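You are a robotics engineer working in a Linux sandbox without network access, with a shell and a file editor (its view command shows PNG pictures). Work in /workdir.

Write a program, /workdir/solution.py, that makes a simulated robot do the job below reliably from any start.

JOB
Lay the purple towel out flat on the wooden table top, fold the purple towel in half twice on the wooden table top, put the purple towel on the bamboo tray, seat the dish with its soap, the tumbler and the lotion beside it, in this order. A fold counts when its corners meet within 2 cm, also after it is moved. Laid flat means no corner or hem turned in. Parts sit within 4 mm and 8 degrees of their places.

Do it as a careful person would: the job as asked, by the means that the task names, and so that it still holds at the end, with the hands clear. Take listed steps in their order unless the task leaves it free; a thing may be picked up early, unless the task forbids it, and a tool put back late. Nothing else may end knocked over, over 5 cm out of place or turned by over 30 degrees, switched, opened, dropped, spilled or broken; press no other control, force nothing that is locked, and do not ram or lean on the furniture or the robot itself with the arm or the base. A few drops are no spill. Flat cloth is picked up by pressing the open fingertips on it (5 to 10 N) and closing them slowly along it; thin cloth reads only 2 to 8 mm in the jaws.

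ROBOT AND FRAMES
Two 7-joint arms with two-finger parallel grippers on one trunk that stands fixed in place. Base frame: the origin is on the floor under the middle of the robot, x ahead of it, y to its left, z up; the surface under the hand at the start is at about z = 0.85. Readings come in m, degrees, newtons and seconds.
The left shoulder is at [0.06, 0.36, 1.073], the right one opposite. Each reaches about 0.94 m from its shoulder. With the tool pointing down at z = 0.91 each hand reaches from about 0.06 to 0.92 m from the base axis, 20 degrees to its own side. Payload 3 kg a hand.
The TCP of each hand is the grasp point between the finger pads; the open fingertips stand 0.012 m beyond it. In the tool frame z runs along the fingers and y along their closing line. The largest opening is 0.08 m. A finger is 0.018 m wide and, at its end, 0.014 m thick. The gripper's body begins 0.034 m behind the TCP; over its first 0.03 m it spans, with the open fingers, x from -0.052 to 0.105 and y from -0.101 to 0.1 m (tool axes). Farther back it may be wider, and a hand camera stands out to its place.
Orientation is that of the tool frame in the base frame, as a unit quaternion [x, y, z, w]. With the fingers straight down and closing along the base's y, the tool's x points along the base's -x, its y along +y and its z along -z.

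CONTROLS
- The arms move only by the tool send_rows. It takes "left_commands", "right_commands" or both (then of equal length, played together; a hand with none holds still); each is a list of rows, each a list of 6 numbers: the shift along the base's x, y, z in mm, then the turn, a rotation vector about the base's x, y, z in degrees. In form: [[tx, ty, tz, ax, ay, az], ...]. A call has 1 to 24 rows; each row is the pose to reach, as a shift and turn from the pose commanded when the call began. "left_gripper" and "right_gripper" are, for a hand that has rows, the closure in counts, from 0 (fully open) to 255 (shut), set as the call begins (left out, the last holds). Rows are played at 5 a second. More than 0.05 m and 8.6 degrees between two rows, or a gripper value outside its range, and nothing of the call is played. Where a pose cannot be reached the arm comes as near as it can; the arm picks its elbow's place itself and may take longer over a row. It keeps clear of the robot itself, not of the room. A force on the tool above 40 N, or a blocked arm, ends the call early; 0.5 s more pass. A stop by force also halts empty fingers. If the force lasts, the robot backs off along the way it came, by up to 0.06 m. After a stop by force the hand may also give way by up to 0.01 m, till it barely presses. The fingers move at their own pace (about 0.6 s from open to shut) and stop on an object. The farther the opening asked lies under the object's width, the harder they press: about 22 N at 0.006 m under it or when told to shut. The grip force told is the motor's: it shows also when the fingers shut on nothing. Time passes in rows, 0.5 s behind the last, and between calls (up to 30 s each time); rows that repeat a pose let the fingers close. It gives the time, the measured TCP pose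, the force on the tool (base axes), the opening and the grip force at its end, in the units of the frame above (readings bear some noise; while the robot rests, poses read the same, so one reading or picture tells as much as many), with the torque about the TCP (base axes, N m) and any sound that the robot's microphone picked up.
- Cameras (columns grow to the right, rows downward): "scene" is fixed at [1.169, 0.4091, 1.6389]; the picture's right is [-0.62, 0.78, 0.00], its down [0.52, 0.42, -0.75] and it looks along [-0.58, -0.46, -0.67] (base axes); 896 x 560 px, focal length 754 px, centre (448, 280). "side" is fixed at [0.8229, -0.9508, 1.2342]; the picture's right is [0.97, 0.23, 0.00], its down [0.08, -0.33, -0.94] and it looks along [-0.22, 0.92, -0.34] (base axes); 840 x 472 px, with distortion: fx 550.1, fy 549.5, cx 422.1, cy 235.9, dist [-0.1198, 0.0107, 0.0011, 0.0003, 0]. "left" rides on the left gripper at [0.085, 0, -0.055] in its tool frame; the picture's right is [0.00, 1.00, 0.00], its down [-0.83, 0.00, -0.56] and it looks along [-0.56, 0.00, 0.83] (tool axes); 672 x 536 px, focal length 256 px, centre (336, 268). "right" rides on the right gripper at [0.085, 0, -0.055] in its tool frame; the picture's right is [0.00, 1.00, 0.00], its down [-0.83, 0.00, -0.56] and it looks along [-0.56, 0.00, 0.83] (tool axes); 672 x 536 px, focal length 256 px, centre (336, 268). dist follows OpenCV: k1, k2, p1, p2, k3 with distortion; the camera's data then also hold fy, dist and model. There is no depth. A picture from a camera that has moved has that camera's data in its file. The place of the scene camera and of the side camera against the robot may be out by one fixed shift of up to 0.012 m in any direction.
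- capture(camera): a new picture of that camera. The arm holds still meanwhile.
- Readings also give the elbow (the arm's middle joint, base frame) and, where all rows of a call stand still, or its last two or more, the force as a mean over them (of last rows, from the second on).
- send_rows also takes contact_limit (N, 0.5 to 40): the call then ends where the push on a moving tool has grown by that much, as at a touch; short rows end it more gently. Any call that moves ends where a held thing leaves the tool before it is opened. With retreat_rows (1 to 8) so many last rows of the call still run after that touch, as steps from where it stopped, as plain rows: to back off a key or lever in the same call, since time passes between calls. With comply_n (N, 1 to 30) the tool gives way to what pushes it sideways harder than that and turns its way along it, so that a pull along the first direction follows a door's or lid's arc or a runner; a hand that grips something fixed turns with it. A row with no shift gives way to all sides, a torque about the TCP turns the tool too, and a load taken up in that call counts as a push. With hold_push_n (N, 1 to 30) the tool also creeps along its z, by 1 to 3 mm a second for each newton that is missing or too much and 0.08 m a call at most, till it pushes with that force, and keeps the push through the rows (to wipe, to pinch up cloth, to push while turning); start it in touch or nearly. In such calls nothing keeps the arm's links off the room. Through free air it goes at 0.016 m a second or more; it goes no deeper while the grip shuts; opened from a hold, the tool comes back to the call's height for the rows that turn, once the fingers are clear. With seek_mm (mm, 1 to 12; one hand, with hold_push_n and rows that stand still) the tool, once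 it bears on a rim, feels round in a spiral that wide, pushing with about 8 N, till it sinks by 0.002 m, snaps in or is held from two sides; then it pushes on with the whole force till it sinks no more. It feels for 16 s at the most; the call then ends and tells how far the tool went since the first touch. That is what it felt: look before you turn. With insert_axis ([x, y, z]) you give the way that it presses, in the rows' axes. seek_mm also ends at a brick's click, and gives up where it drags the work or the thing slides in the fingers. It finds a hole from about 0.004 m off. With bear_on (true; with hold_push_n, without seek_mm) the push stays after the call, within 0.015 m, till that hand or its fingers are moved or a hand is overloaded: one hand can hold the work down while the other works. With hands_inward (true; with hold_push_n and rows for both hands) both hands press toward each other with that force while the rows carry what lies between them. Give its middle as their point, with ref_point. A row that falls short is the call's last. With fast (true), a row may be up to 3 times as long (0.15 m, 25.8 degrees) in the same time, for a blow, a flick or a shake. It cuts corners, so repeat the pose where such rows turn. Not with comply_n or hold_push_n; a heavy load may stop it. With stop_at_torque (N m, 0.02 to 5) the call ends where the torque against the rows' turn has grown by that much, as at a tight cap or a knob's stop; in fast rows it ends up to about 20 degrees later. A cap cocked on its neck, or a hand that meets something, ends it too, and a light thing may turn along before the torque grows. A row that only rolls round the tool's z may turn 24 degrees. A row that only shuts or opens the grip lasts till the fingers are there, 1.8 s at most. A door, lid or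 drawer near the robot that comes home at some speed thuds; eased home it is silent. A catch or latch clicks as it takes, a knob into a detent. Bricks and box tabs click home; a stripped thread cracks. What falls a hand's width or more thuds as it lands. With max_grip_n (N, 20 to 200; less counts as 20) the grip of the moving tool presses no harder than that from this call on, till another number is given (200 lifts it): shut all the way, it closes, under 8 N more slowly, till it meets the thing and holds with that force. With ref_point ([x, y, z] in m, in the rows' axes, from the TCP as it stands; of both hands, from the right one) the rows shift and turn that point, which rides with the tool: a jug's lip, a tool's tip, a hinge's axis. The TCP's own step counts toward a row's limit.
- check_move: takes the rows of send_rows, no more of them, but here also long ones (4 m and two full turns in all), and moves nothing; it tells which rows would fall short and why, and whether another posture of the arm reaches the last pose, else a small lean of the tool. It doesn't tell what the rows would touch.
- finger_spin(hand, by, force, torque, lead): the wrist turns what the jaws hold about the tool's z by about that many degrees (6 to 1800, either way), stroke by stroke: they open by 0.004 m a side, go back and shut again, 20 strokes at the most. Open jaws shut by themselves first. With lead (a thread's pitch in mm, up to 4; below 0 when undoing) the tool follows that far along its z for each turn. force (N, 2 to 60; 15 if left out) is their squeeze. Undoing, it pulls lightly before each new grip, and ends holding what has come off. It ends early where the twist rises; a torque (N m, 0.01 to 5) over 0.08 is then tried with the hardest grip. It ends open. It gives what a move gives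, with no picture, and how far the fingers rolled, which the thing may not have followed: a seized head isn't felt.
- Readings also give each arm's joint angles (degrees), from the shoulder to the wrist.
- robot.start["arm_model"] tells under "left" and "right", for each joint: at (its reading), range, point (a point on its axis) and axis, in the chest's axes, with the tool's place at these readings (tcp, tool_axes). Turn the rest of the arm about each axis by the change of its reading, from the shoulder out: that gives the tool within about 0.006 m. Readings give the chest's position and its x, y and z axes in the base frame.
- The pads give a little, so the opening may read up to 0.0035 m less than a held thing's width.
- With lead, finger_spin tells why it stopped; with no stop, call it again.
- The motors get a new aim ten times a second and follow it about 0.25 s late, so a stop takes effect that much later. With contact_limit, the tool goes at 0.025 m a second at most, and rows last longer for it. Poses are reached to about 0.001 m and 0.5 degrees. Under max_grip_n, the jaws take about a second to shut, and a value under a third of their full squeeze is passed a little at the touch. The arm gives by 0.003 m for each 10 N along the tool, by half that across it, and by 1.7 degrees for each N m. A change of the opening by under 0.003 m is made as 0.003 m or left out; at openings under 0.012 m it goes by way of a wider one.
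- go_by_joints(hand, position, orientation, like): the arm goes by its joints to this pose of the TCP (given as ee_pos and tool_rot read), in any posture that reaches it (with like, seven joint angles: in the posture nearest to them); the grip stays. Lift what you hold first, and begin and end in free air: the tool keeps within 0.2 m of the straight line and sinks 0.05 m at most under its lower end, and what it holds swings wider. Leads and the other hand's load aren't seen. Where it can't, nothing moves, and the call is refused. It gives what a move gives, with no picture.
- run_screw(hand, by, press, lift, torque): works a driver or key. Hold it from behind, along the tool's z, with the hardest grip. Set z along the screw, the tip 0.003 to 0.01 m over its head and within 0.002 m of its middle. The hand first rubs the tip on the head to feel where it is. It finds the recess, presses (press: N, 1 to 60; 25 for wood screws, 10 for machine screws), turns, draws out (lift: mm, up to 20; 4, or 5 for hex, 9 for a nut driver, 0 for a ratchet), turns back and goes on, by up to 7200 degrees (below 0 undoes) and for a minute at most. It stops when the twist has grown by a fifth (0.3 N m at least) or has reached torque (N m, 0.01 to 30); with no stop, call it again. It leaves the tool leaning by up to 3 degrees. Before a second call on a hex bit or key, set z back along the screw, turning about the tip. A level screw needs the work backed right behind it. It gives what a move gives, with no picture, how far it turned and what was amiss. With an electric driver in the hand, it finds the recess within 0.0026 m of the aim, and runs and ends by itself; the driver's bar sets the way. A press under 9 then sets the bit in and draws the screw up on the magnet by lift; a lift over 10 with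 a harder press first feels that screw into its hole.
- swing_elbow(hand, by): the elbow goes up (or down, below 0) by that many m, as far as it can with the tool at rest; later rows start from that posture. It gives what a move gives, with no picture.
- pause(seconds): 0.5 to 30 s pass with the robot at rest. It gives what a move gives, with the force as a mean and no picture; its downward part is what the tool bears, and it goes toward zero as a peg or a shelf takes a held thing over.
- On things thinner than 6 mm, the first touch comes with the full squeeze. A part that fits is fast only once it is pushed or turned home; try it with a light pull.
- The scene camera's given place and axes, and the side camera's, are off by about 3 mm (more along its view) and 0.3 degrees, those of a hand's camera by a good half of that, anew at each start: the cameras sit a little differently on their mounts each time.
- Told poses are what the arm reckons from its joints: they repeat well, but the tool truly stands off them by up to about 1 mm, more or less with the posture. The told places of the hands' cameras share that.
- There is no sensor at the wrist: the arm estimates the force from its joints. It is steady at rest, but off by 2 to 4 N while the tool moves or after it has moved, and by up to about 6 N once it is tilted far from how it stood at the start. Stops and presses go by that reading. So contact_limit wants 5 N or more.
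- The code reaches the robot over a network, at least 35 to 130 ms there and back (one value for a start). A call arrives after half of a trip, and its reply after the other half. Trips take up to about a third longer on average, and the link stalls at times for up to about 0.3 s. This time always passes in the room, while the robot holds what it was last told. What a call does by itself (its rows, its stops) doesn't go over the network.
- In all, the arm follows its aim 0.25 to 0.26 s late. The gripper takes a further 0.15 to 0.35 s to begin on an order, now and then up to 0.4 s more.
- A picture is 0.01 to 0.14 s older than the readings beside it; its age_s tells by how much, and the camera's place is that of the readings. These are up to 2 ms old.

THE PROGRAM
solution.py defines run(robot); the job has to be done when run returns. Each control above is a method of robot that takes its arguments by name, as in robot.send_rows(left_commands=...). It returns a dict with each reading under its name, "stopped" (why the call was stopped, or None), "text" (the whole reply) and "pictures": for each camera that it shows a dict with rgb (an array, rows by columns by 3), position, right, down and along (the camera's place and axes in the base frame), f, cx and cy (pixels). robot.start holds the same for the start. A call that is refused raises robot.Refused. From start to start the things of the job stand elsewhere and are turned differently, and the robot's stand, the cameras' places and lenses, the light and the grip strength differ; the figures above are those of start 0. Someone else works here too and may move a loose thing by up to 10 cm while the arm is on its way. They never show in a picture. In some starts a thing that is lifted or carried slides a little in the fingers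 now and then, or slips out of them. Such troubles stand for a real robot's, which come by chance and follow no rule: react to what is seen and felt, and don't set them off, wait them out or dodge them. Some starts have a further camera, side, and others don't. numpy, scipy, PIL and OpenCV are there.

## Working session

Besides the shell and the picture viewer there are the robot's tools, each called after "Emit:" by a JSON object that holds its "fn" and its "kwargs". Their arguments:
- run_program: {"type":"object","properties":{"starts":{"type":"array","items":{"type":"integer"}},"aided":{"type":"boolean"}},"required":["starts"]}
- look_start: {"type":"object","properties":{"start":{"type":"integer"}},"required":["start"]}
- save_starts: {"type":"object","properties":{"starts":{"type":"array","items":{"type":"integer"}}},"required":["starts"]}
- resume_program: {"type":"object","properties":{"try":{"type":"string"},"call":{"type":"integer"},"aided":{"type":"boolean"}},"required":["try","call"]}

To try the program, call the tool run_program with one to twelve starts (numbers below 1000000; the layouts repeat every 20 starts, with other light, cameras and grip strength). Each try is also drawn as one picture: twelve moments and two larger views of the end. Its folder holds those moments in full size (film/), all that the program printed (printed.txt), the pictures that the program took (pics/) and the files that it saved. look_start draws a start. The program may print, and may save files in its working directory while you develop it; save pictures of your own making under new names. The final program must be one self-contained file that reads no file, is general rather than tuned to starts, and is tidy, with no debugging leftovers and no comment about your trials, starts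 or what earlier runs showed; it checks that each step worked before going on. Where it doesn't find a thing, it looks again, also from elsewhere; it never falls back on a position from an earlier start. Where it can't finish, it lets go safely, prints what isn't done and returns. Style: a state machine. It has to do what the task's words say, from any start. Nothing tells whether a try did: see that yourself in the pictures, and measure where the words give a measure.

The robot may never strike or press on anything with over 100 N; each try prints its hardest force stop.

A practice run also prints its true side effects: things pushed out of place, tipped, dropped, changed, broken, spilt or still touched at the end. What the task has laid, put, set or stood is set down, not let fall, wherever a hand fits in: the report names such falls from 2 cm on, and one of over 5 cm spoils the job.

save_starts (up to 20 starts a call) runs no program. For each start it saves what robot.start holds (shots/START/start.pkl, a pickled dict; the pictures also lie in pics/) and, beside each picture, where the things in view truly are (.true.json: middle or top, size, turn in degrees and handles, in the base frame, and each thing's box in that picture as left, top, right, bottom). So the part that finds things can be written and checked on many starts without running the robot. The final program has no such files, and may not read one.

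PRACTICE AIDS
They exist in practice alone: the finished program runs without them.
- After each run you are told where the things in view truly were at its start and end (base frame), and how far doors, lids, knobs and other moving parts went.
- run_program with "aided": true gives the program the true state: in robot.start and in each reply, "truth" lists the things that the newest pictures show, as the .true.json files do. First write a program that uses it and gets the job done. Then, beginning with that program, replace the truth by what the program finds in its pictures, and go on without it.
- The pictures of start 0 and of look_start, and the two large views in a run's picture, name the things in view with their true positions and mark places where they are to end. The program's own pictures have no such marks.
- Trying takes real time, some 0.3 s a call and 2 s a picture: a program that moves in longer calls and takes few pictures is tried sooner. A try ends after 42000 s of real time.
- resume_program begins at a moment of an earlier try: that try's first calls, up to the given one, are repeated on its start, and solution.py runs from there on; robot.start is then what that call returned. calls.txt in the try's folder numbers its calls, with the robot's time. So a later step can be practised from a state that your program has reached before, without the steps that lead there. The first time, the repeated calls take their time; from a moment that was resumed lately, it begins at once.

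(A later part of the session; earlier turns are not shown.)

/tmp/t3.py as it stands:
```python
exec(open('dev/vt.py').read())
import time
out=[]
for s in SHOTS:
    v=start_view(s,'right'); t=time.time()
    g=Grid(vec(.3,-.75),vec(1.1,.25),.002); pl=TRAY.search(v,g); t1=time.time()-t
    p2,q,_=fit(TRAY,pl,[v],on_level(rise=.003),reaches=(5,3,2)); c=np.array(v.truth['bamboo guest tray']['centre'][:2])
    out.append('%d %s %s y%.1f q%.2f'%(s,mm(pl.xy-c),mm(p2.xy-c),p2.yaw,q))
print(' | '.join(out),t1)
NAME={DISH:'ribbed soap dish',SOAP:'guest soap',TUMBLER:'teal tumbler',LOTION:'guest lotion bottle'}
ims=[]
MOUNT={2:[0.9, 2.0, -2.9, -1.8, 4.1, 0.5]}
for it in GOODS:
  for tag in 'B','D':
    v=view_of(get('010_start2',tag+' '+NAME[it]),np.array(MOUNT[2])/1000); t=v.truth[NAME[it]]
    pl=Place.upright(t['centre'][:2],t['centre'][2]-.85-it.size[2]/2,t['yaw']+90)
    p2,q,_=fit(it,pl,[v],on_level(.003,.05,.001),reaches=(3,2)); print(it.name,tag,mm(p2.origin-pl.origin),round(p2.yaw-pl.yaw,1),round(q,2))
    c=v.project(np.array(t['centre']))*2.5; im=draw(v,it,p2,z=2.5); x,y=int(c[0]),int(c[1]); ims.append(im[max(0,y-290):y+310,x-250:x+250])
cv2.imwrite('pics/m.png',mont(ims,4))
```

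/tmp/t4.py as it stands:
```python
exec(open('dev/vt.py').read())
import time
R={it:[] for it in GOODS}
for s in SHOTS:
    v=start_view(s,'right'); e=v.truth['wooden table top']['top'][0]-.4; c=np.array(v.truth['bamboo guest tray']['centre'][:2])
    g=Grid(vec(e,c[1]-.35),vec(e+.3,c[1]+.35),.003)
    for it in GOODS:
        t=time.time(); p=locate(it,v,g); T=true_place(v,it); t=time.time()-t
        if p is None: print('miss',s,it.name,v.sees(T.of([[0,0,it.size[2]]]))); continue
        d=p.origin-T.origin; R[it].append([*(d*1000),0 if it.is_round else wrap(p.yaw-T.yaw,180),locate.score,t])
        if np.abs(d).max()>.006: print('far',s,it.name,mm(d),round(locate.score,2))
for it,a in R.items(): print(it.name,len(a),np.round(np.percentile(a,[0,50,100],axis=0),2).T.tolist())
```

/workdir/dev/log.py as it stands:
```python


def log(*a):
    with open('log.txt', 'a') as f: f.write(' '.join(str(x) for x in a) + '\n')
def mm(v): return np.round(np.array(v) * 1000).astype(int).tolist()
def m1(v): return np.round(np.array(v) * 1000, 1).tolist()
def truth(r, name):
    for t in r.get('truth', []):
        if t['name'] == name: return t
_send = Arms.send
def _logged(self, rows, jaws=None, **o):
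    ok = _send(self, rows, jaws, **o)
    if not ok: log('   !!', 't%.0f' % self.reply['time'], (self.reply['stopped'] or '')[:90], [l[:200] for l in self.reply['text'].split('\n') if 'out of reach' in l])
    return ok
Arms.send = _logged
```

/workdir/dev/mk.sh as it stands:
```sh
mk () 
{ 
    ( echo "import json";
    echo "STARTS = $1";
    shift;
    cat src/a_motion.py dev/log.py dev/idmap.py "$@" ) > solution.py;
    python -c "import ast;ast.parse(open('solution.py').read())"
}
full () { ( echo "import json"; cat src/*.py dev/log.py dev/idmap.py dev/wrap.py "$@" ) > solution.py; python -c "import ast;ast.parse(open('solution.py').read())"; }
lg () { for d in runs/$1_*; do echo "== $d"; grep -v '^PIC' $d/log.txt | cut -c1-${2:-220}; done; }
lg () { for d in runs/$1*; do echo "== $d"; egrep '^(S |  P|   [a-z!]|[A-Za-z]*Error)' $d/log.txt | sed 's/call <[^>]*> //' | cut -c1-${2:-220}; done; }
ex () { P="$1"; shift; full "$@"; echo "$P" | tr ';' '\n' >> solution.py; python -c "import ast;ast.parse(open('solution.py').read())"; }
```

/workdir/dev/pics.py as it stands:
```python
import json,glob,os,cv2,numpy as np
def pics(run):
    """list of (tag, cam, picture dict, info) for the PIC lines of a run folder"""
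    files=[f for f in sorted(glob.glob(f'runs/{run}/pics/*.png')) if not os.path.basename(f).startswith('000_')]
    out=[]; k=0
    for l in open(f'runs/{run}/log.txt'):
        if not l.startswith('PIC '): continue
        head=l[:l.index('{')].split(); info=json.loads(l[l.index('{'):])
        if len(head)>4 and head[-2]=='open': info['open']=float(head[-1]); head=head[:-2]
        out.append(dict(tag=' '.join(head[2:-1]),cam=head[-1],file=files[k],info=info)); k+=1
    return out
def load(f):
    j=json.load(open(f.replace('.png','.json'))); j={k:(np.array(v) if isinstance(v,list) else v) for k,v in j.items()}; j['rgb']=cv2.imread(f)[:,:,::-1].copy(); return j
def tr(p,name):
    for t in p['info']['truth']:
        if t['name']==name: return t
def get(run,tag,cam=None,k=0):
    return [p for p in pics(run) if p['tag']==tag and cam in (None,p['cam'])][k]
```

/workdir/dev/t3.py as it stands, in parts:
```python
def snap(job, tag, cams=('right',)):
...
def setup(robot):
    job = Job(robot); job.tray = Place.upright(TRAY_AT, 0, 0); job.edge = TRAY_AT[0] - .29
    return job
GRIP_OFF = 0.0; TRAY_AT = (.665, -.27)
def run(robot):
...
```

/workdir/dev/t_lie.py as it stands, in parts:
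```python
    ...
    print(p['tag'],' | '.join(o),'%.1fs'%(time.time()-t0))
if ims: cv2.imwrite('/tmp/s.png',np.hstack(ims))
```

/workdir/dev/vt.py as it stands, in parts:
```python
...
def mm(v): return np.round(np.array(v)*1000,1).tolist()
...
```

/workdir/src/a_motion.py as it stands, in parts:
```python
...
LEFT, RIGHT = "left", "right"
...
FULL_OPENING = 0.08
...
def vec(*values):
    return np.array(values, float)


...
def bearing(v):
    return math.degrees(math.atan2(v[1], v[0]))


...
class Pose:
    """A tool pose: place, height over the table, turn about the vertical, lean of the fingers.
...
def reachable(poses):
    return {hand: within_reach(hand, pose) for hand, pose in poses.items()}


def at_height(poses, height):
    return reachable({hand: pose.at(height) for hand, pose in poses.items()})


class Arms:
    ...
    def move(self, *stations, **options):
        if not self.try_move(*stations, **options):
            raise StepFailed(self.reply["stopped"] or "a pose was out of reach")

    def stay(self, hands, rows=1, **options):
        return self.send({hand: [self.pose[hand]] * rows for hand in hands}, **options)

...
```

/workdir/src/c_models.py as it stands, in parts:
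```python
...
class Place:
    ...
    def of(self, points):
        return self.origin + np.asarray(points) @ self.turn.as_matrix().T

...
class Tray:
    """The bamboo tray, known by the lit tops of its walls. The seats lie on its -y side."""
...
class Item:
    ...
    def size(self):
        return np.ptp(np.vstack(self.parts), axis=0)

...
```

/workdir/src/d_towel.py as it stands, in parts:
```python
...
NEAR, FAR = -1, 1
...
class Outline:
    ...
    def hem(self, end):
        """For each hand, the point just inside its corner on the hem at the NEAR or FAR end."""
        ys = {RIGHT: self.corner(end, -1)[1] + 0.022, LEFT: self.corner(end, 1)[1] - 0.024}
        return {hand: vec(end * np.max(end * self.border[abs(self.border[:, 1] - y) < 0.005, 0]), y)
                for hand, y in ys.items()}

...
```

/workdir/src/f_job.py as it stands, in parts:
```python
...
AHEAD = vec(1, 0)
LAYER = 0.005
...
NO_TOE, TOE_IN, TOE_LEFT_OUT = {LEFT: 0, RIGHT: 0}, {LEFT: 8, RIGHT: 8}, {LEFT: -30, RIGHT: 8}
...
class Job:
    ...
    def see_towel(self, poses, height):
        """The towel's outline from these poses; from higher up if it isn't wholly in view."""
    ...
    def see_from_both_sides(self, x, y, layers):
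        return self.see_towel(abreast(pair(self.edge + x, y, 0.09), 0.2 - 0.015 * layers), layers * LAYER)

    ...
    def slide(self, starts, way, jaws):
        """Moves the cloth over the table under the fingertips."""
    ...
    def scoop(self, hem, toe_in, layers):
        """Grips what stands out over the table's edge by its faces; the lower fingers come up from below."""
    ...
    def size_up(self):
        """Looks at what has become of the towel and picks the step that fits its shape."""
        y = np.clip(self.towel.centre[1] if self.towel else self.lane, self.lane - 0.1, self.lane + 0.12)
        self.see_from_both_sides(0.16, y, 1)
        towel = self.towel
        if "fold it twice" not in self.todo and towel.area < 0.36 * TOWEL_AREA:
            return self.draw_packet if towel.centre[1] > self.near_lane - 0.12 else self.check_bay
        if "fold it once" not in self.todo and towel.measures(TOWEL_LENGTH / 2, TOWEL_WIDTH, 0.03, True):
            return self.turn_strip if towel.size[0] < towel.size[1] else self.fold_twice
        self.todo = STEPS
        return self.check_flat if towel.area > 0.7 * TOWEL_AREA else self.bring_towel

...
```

```bash
cd /workdir && for s in 120 121 122 123 125 126 127 130 132 134 138; do echo "== $s $(grep -E 'scoop' runs/033_start$s/log.txt | tail -1 | cut -c1-50)"; grep -E '^S (draw_packet|carry_towel|check_bay)' runs/033_start$s/log.txt | sed 's/ d01.*xy/ xy/; s/open.*sides/sides/; s/ J .*//' | cut -c1-200; done; python - <<'E'
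import sys; sys.path.insert(0,'dev')
from pics import *
ims=[]
for s in (121,122,123,130,138,120,126,127,134):
    p=get(f'033_start{s}','check_bay','right')
    im=cv2.imread(p['file'])[60:400,110:560]; cv2.putText(im,str(s),(4,14),0,.5,(0,255,255),1); ims.append(im)
cv2.imwrite('/tmp/s.png',np.vstack([np.hstack(ims[i:i+3]) for i in (0,3,6)]))
E
```

```text
== 120    scoop [79.9, 9.2] hem [[229, 233], [24, 29]] c0
S draw_packet ok t111-124 c0 [120, -154, 15] rel [[-10, -2, 6], [-1, 1, -11], [-7, 7, -6]] xy 10 top 36 sides [150, 190, 147, 184]
S carry_towel ok t124-146 c0 [229, -450, 52] rel [[-6, -14, 17], [4, 31, -6], [2, 6, 1]] xy 46 top 208 sides [150, 190, 147, 184]
S check_bay ok t146-148 c0 [202, -382, 19] rel [[2, 10, 8], [-4, 8, -4], [13, 1, -5]] xy 18 top 53 sides [205, 149, 166, 153]
== 121    scoop [80.0, 9.7] hem [[229, 233], [23, 31]] c0
S draw_packet ok t114-125 c0 [122, -5, 14] rel [[-10, 0, 7], [-3, 4, -11], [-4, 9, -5]] xy 11 top 33 sides [151, 189, 143, 188]
S carry_towel ok t125-146 c0 [201, -312, 66] rel [[-1, -15, 13], [15, 25, -23], [24, 16, -22]] xy 43 top 210 sides [151, 189, 143, 188]
S check_bay ok t146-148 c0 [197, -229, 16] rel [[-1, 9, 5], [11, -8, -5], [23, -18, -2]] xy 36 top 48 sides [199, 142, 180, 144]
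== 122    scoop [80.0, 9.3] hem [[228, 231], [23, 28]] c0
S draw_packet ok t107-118 c0 [121, -153, 15] rel [[-10, 0, 6], [-3, 0, -11], [-7, 1, -6]] xy 10 top 35 sides [152, 191, 145, 186]
S carry_towel ok t118-140 c0 [203, -446, 71] rel [[-5, -25, 15], [18, 31, -23], [24, 25, -20]] xy 61 top 213 sides [152, 191, 145, 186]
S check_bay ok t140-142 c0 [201, -378, 20] rel [[-5, 13, 4], [9, -5, -10], [14, -14, -7]] xy 33 top 53 sides [200, 139, 187, 150]
== 123    scoop [80.1, 9.8] hem [[234, 237], [29, 30]] c0
S draw_packet ok t131-144 c0 [121, -48, 15] rel [[-11, -2, 6], [-1, 4, -12], [-6, -2, -6]] xy 12 top 35 sides [149, 190, 142, 184]
S carry_towel ok t144-166 c0 [208, -356, 67] rel [[-2, -18, 16], [14, 25, -21], [20, 12, -20]] xy 46 top 213 sides [149, 190, 142, 184]
S check_bay ok t166-167 c0 [207, -279, 22] rel [[-3, 13, 5], [3, -3, -12], [10, -14, -8]] xy 30 top 43 sides [186, 133, 185, 160]
== 125    scoop [79.9, 9.2] hem [[230, 229], [25, 29]] c0
S draw_packet ok t120-131 c0 [127, 52, 13] rel [[-15, -5, 8], [-13, -3, -9], [-15, -5, -3]] xy 16 top 32 sides [157, 185, 144, 187]
S carry_towel ok t131-152 c0 [369, 11, 63] rel [[8, 23, 19], [-16, -27, -16], [-9, -7, -14]] xy 55 top 210 sides [157, 185, 144, 187]
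S check_bay ok t152-158 c0 [381, -56, 22] rel [[-4, -8, 6], [-6, 1, -12], [-9, 13, -8]] xy 22 top 57 sides [158, 147, 181, 130]
== 126    scoop [79.6, 10.1] hem [[230, 230], [24, 29]] c
S draw_packet ok t221-232 c0 [129, -2, 11] rel [[-12, 1, 10], [-17, -2, -8], [-17, 0, -2]] xy 17 top 34 sides [155, 188, 144, 188]
S carry_towel ok t232-253 c0 [209, -311, 47] rel [[0, -26, 24], [4, 25, 4], [3, 6, 8]] xy 51 top 205 sides [155, 188, 144, 188]
S check_bay ok t253-255 c0 [206, -250, 18] rel [[-1, 19, 9], [2, 20, -9], [6, 12, -3]] xy 20 top 41 sides [192, 142, 189, 161]
== 127    scoop [79.9, 10.8] hem [[231, 227], [24, 29]] c
S draw_packet ok t128-140 c0 [129, -93, 12] rel [[-16, -5, 9], [-11, -5, -7], [-18, -10, -1]] xy 21 top 39 sides [158, 188, 145, 186]
S carry_towel ok t140-164 c0 [227, -403, 46] rel [[-9, -13, 24], [2, 27, -1], [-5, 10, 7]] xy 41 top 208 sides [158, 188, 145, 186]
S check_bay ok t164-165 c0 [206, -339, 20] rel [[1, 19, 8], [-4, 13, -9], [-2, 13, -3]] xy 19 top 47 sides [198, 139, 190, 161]
== 130    scoop [79.8, 9.9] hem [[228, 233], [22, 28]] c0
S draw_packet ok t129-141 c0 [119, -58, 15] rel [[-7, 2, 6], [-3, 5, -11], [-5, 13, -6]] xy 14 top 34 sides [150, 189, 144, 190]
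S carry_towel ok t141-164 c0 [217, -347, 60] rel [[-9, -17, 14], [4, 23, -14], [7, -1, -9]] xy 42 top 208 sides [150, 189, 144, 190]
S check_bay ok t164-166 c0 [197, -280, 19] rel [[-1, 8, 4], [11, -5, -6], [22, -12, -4]] xy 30 top 53 sides [204, 142, 180, 145]
== 132    scoop [79.8, 9.8] hem [[229, 232], [21, 28]] c0
S draw_packet ok t109-122 c0 [121, 43, 14] rel [[-9, 2, 7], [-5, 5, -10], [-9, 5, -5]] xy 10 top 36 sides [151, 189, 139, 192]
S carry_towel ok t122-142 c0 [366, -5, 64] rel [[14, 14, 25], [-13, -22, -11], [-9, 0, -7]] xy 45 top 210 sides [151, 189, 139, 192]
S check_bay ok t142-148 c0 [385, -51, 19] rel [[-4, -13, 8], [2, -13, -7], [-9, -2, -5]] xy 16 top 43 sides [179, 154, 165, 149]
== 134    scoop [79.7, 10.2] hem [[233, 232], [24, 30]] c
S draw_packet ok t108-119 c0 [123, -104, 11] rel [[-13, 1, 9], [-10, 5, -8], [-14, 1, -3]] xy 14 top 35 sides [153, 187, 143, 190]
S carry_towel ok t119-141 c0 [221, -404, 45] rel [[-5, -16, 23], [1, 30, 6], [-1, 12, 7]] xy 46 top 205 sides [153, 187, 143, 190]
S check_bay ok t141-142 c0 [200, -345, 18] rel [[0, 20, 9], [-2, 21, -7], [5, 13, -8]] xy 21 top 41 sides [196, 142, 188, 162]
== 138    scoop [79.7, 9.5] hem [[228, 231], [21, 30]] c0
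S draw_packet ok t121-132 c0 [124, 45, 16] rel [[-13, 0, 7], [-6, 2, -11], [-7, 5, -6]] xy 13 top 31 sides [156, 187, 142, 188]
S carry_towel ok t132-154 c0 [197, -252, 70] rel [[6, -24, 13], [23, 31, -24], [29, 25, -21]] xy 58 top 211 sides [156, 187, 142, 188]
S check_bay ok t154-155 c0 [196, -178, 18] rel [[3, 11, 6], [11, -5, -6], [22, -17, -4]] xy 34 top 45 sides [201, 138, 183, 146]
```

View /tmp/s.png

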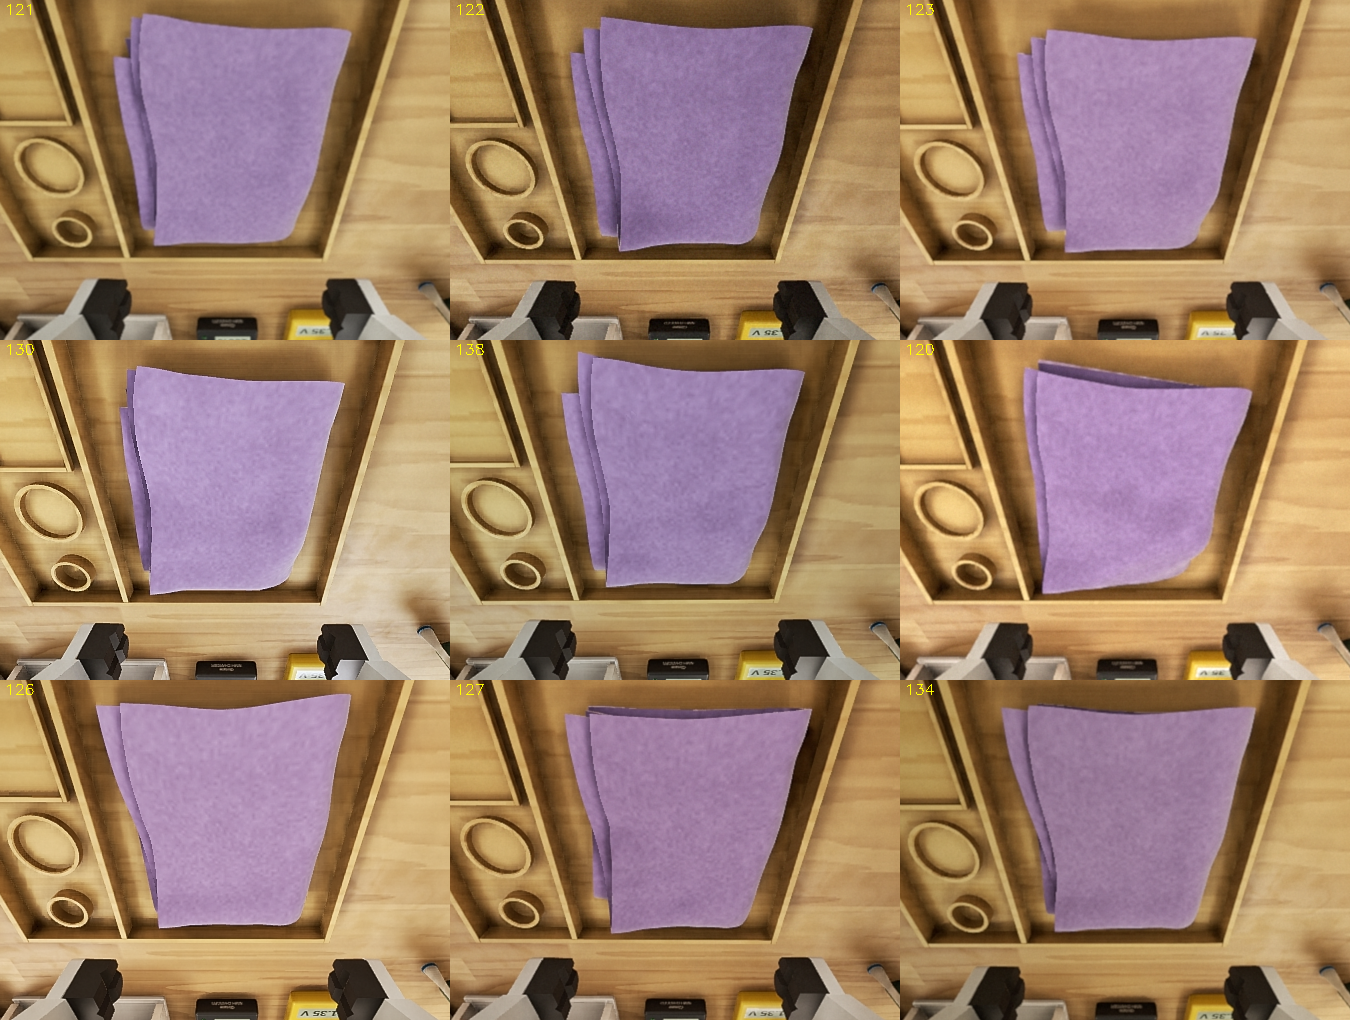

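```bash
cd /workdir
for s in 121 134 126 132; do grep '^S fold_twice' runs/033_start$s/log.txt | cut -c1-30; t=$(grep '^S fold_twice' runs/033_start$s/log.txt | tail -1| sed 's/.* t[0-9]*-\([0-9]*\) .*/\1/'); awk -v t=$t '$2>t-2 && $2<t+4' runs/033_start$s/calls.txt | tr '\n' ';'; echo; done
python - <<'E'
s=open('dev/t3.py').read()
s=s[:s.index('GRIP_OFF = 0.0')]+'''GRIP_OFF = -0.015; TRAY_AT = (.715, -.22); OUTH = .03; JAWS = .06
def run(robot):
    job = setup(robot); a = job.arms; edge = job.edge; y = job.near_lane
    job.see_from_both_sides(.13, y, 4); snap(job, 'start')
    yaw = bearing(job.towel.ahead) + 90
    start = {RIGHT: Pose(job.towel.centre, 4 * LAYER, yaw)}
    a.move({LEFT: Pose(vec(edge + 0.16, y + 0.28), 0.17, -90), **at_height(start, 0.1)})
    pivot = vec(edge + .135, y + .03)
    job.slide(start, [{RIGHT: p} for p in (Pose(pivot, 0, 60), Pose(pivot, 0, -2), Pose(vec(edge + job.towel.size[1] / 2 - OUTH, y + .01), 0, -2))], FULL_OPENING)
    job.see_towel({RIGHT: Pose(vec(edge + .04, job.near_lane), .15, 45)}, 3 * LAYER)
    x, y = np.mean(list(job.towel.hem(NEAR).values()), axis=0); y += GRIP_OFF
    snap(job, 'turned'); log('   ahead', bearing(job.towel.ahead), mm(job.towel.size))
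    job.scoop({RIGHT: vec(x, y)}, NO_TOE, 4); snap(job, 'scooped', ('scene', 'right'))
    a.move({RIGHT: Pose(vec(edge + 0.03, y), 0.08, 90, 35 * AHEAD)}, {RIGHT: Pose(vec(edge + 0.11, y), 0.21, 90, 20 * AHEAD)}, step=0.02)
    snap(job, 'hang', ('scene', 'right'))
    def bay(by, h, lean=0):
        return reachable({RIGHT: Pose(job.tray.of([*(Tray.BAY + [-by, GRIP_OFF]), 0])[:2], h, 90, lean * AHEAD)})
    a.move(bay(*PATH[0]), step=.03)
    snap(job, 'over', ('scene', 'right'))
    a.move(*[bay(*p) for p in PATH[1:]], step=.015); snap(job, 'down', ('scene', 'right'))
    a.stay([RIGHT], jaws=JAWS)
    a.move(*[bay(*p) for p in OUT], step=.02)
    a.move(bay(0, .17), jaws=.08); snap(job, 'end', ('scene', 'right'))
'''
open('dev/t4.py','w').write(s)
E
source dev/mk.sh; ex "PATH=[(-.13,.21,30),(-.12,.18,35),(-.06,.16,40),(-.01,.115,40),(.035,.08,40),(.053,.072,40)];OUT=[(.078,.097,40),(.088,.14,20)]" dev/t4.py
```

```text
S fold_twice ok t96-114 c0 [20
70 112.3 s send_rows;71 113.5 s send_rows;72 113.6 s capture;73 113.7 s capture;74 116.9 s send_rows;75 117.6 s send_rows;76 117.7 s capture;
S fold_twice ok t89-108 c0 [21
72 107.0 s send_rows;73 108.3 s send_rows;74 108.3 s capture;75 108.4 s capture;76 111.6 s send_rows;
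S fold_twice ok t201-221 c0 [2
169 219.2 s send_rows;170 220.6 s send_rows;171 220.6 s capture;172 220.7 s capture;173 223.8 s send_rows;174 224.6 s send_rows;175 224.6 s capture;
S fold_twice ok t91-109 c0 [19
79 107.5 s send_rows;80 109.4 s send_rows;81 109.4 s capture;82 109.5 s capture;
```

```bash
cd /workdir && wc -l src/*.py solution.py && cat dev/t4.py && cat dev/mk.sh
```

```text
   199 src/a_motion.py
   106 src/b_view.py
   342 src/c_models.py
   141 src/d_towel.py
   114 src/e_plan.py
   699 src/f_job.py
  1726 solution.py
  3327 total

def snap(job, tag, cams=('right',)):
    for cam in cams:
        try: r = job.robot.capture(camera=cam)
        except job.robot.Refused: continue
        log('PIC', 0, tag, cam, 'open', '0', json.dumps(dict(tcp=[0,0,0], q=[0,0,0,1], mount=[0]*6, truth=r.get('truth', []))))
        for t in r.get('truth', []): job.seen[t['name']] = t
    t = job.seen['purple towel']; c = np.array(t['own_corners']); o = job.tray.of([*Tray.BAY, 0]) if job.tray else 0
    log('S', tag, 't%.0f' % job.arms.reply['time'], 'c0', mm(c[0] - o), 'rel', [mm(c[k] - c[0]) for k in (1, 2, 3)], 'xy %.0f' % (1000 * max(np.linalg.norm((a - b)[:2]) for a in c for b in c)),
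        'top %.0f' % (1000 * t['top_z'] - 850), 'ctr', mm(np.array(t['centre']) - o), m1(job.arms.opening(RIGHT)), np.round(job.arms.reply['right_joint angles']).astype(int).tolist())
def setup(robot):
    job = Job(robot); job.tray = Place.upright(TRAY_AT, 0, 0); job.edge = TRAY_AT[0] - .29
    return job
GRIP_OFF = -0.015; TRAY_AT = (.715, -.22); OUTH = .03; JAWS = .06
def run(robot):
    job = setup(robot); a = job.arms; edge = job.edge; y = job.near_lane
    job.see_from_both_sides(.13, y, 4); snap(job, 'start')
    yaw = bearing(job.towel.ahead) + 90
    start = {RIGHT: Pose(job.towel.centre, 4 * LAYER, yaw)}
    a.move({LEFT: Pose(vec(edge + 0.16, y + 0.28), 0.17, -90), **at_height(start, 0.1)})
    pivot = vec(edge + .135, y + .03)
    job.slide(start, [{RIGHT: p} for p in (Pose(pivot, 0, 60), Pose(pivot, 0, -2), Pose(vec(edge + job.towel.size[1] / 2 - OUTH, y + .01), 0, -2))], FULL_OPENING)
    job.see_towel({RIGHT: Pose(vec(edge + .04, job.near_lane), .15, 45)}, 3 * LAYER)
    x, y = np.mean(list(job.towel.hem(NEAR).values()), axis=0); y += GRIP_OFF
    snap(job, 'turned'); log('   ahead', bearing(job.towel.ahead), mm(job.towel.size))
    job.scoop({RIGHT: vec(x, y)}, NO_TOE, 4); snap(job, 'scooped', ('scene', 'right'))
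    a.move({RIGHT: Pose(vec(edge + 0.03, y), 0.08, 90, 35 * AHEAD)}, {RIGHT: Pose(vec(edge + 0.11, y), 0.21, 90, 20 * AHEAD)}, step=0.02)
    snap(job, 'hang', ('scene', 'right'))
    def bay(by, h, lean=0):
        return reachable({RIGHT: Pose(job.tray.of([*(Tray.BAY + [-by, GRIP_OFF]), 0])[:2], h, 90, lean * AHEAD)})
    a.move(bay(*PATH[0]), step=.03)
    snap(job, 'over', ('scene', 'right'))
    a.move(*[bay(*p) for p in PATH[1:]], step=.015); snap(job, 'down', ('scene', 'right'))
    a.stay([RIGHT], jaws=JAWS)
    a.move(*[bay(*p) for p in OUT], step=.02)
    a.move(bay(0, .17), jaws=.08); snap(job, 'end', ('scene', 'right'))
mk () 
{ 
    ( echo "import json";
    echo "STARTS = $1";
    shift;
    cat src/a_motion.py dev/log.py dev/idmap.py "$@" ) > solution.py;
    python -c "import ast;ast.parse(open('solution.py').read())"
}
full () { ( echo "import json"; cat src/*.py dev/log.py dev/idmap.py dev/wrap.py "$@" ) > solution.py; python -c "import ast;ast.parse(open('solution.py').read())"; }
lg () { for d in runs/$1_*; do echo "== $d"; grep -v '^PIC' $d/log.txt | cut -c1-${2:-220}; done; }
lg () { for d in runs/$1*; do echo "== $d"; egrep '^(S |  P|   [a-z!]|[A-Za-z]*Error)' $d/log.txt | sed 's/call <[^>]*> //' | cut -c1-${2:-220}; done; }
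ex () { P="$1"; shift; full "$@"; echo "$P" | tr ';' '\n' >> solution.py; python -c "import ast;ast.parse(open('solution.py').read())"; }
```

```bash
cd /workdir && cat src/a_motion.py
```

```text
import itertools
import math
from collections import Counter
from dataclasses import dataclass, replace

import cv2
import numpy as np
from scipy import ndimage
from scipy.spatial.transform import Rotation

TABLE_Z = 0.85
LEFT, RIGHT = "left", "right"
BOTH = (LEFT, RIGHT)
SHOULDER = {LEFT: np.array([0.06, 0.36, 1.073]), RIGHT: np.array([0.06, -0.36, 1.073])}
ARM_LENGTH, WRIST_OFFSET, HAND_LENGTH = 0.704, 0.088, 0.207
EASY_POSTURE = [0, 0, 0, 120, 0, 70, 0]
FULL_OPENING = 0.08
FINGERTIP = 0.012


class StepFailed(Exception):
    """A step did not give the result that the next one needs."""


def vec(*values):
    return np.array(values, float)


def unit(v):
    return v / np.linalg.norm(v)


def heading(degrees):
    return vec(math.cos(math.radians(degrees)), math.sin(math.radians(degrees)))


def bearing(v):
    return math.degrees(math.atan2(v[1], v[0]))


def left_of(v):
    return vec(-v[1], v[0])


def wrap(degrees, period=360.0, around=0.0):
    return (degrees - around + period / 2) % period - period / 2 + around


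# ---------------------------------------------------------------- motion

FINGERS_DOWN = Rotation.from_quat([0, 1, 0, 0])


@dataclass(frozen=True)
class Pose:
    """A tool pose: place, height over the table, turn about the vertical, lean of the fingers.

    At yaw 0 the jaws close along y and the camera is on the robot's side.
    The lean is a horizontal vector, in degrees, toward which the fingers point.
    """
    xy: np.ndarray
    height: float
    yaw: float = 0.0
    lean: np.ndarray = (0.0, 0.0)

    @property
    def point(self):
        return vec(*self.xy, TABLE_Z + self.height)

    @property
    def rotation(self):
        tip = Rotation.from_rotvec([self.lean[1], -self.lean[0], 0], degrees=True)
        return tip * Rotation.from_euler("z", self.yaw, degrees=True) * FINGERS_DOWN

    @staticmethod
    def measured(point, quaternion, near_yaw):
        rotation = Rotation.from_quat(quaternion)
        fingers = rotation.apply([0, 0, 1])
        spread = math.hypot(fingers[0], fingers[1])
        lean = fingers[:2] / max(spread, 1e-9) * math.degrees(math.atan2(spread, -fingers[2]))
        upright = Rotation.from_rotvec([-lean[1], lean[0], 0], degrees=True) * rotation
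        yaw = wrap(bearing(upright.apply([-1, 0, 0])), around=near_yaw)
        return Pose(vec(*point[:2]), point[2] - TABLE_Z, yaw, lean)

    def at(self, height):
        return replace(self, height=height)

    def moved(self, by=(0.0, 0.0), up=0.0):
        return replace(self, xy=self.xy + np.asarray(by), height=self.height + up)

    def toward(self, other, share):
        def mix(a, b):
            return np.asarray(a) + (np.asarray(b) - np.asarray(a)) * share
        return Pose(mix(self.xy, other.xy), float(mix(self.height, other.height)),
                    float(mix(self.yaw, other.yaw)), mix(self.lean, other.lean))

    def rows_to(self, other, step):
        turn = abs(other.yaw - self.yaw) + np.linalg.norm(np.subtract(other.lean, self.lean))
        return max(1, math.ceil(np.linalg.norm(other.point - self.point) / step), math.ceil(turn / 8.0))


def stretch(hand, xy):
    return float(np.linalg.norm(xy - SHOULDER[hand][:2]))


def farthest_x(hand, y):
    """How far ahead the hand can press on the table with its fingers nearly upright."""
    return SHOULDER[hand][0] + math.sqrt(0.82 ** 2 - (y - SHOULDER[hand][1]) ** 2)


def spare_reach(hand, pose):
    """How much farther from the shoulder the wrist could be."""
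    fingers = pose.rotation.apply([0, 0, 1])
    flange = pose.point - HAND_LENGTH * fingers - SHOULDER[hand]
    along = flange @ fingers
    return ARM_LENGTH - math.hypot(along, np.linalg.norm(flange - along * fingers) - WRIST_OFFSET)


def within_reach(hand, pose):
    """The pose, leaning outward as far as it must to be reached."""
    outward = unit(pose.xy - SHOULDER[hand][:2])
    while spare_reach(hand, pose) < 0 and np.dot(pose.lean, outward) < 45:
        pose = replace(pose, lean=pose.lean + outward)
    return pose


def reachable(poses):
    return {hand: within_reach(hand, pose) for hand, pose in poses.items()}


def at_height(poses, height):
    return reachable({hand: pose.at(height) for hand, pose in poses.items()})


class Arms:
    """Moves both hands through absolute poses and keeps the latest readings."""

    def __init__(self, robot):
        self.robot = robot
        self.pose = {hand: Pose(vec(0, 0), 0) for hand in BOTH}
        self.note(robot.start)

    def note(self, reply):
        self.reply = reply
        for hand in BOTH:
            self.pose[hand] = Pose.measured(
                reply[hand + "_ee_pos"], reply[hand + "_tool_rot"], self.pose[hand].yaw)

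    def opening(self, hand):
        return self.reply[hand + "_opening"]

    def send(self, rows, jaws=None, **options):
        """One call; True if all of it was played."""
        for hand, poses in rows.items():
            now = self.pose[hand]
            options[hand + "_commands"] = [
                [*((pose.point - now.point) * 1000).tolist(),
                 *(pose.rotation * now.rotation.inv()).as_rotvec(degrees=True).tolist()]
                for pose in poses]
            if jaws is not None:
                options[hand + "_gripper"] = round(255 * (1 - min(jaws, FULL_OPENING) / FULL_OPENING))
        self.note(self.robot.send_rows(**options))
        return not self.reply["stopped"] and "out of reach" not in self.reply["text"]

    def try_move(self, *stations, step=0.045, dwell=0, **options):
        """Goes through the stations, each a dict of hand and pose; False if cut short."""
        rows = {hand: [self.pose[hand]] for hand in stations[0]}
        for station in stations:
            count = max(rows[hand][-1].rows_to(pose, step) for hand, pose in station.items())
            for hand, pose in station.items():
                start = rows[hand][-1]
                rows[hand] += [start.toward(pose, (k + 1) / count) for k in range(count)]
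        rows = {hand: poses[1:] + poses[-1:] * dwell for hand, poses in rows.items()}
        total = len(next(iter(rows.values())))
        size = math.ceil(total / math.ceil(total / 24))
        for first in range(0, total, size):
            if not self.send({hand: poses[first:first + size] for hand, poses in rows.items()}, **options):
                return False
            options.pop("jaws", None)
        return True

    def move(self, *stations, **options):
        if not self.try_move(*stations, **options):
            raise StepFailed(self.reply["stopped"] or "a pose was out of reach")

    def stay(self, hands, rows=1, **options):
        return self.send({hand: [self.pose[hand]] * rows for hand in hands}, **options)

    def raised(self, hands, up, by=(0.0, 0.0)):
        return reachable({hand: self.pose[hand].moved(by, up) for hand in hands})

    def is_twisted(self, hand):
        return np.abs(np.subtract(self.reply[hand + "_joint angles"], EASY_POSTURE))[[1, 2, 4]].max() > 80

    def untwist(self, hand, pose):
        """Goes to the pose by the joints, into an easy posture."""
        self.pose[hand] = pose
        self.note(self.robot.go_by_joints(hand=hand, position=pose.point.tolist(),
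                                          orientation=pose.rotation.as_quat().tolist(), like=EASY_POSTURE))
```

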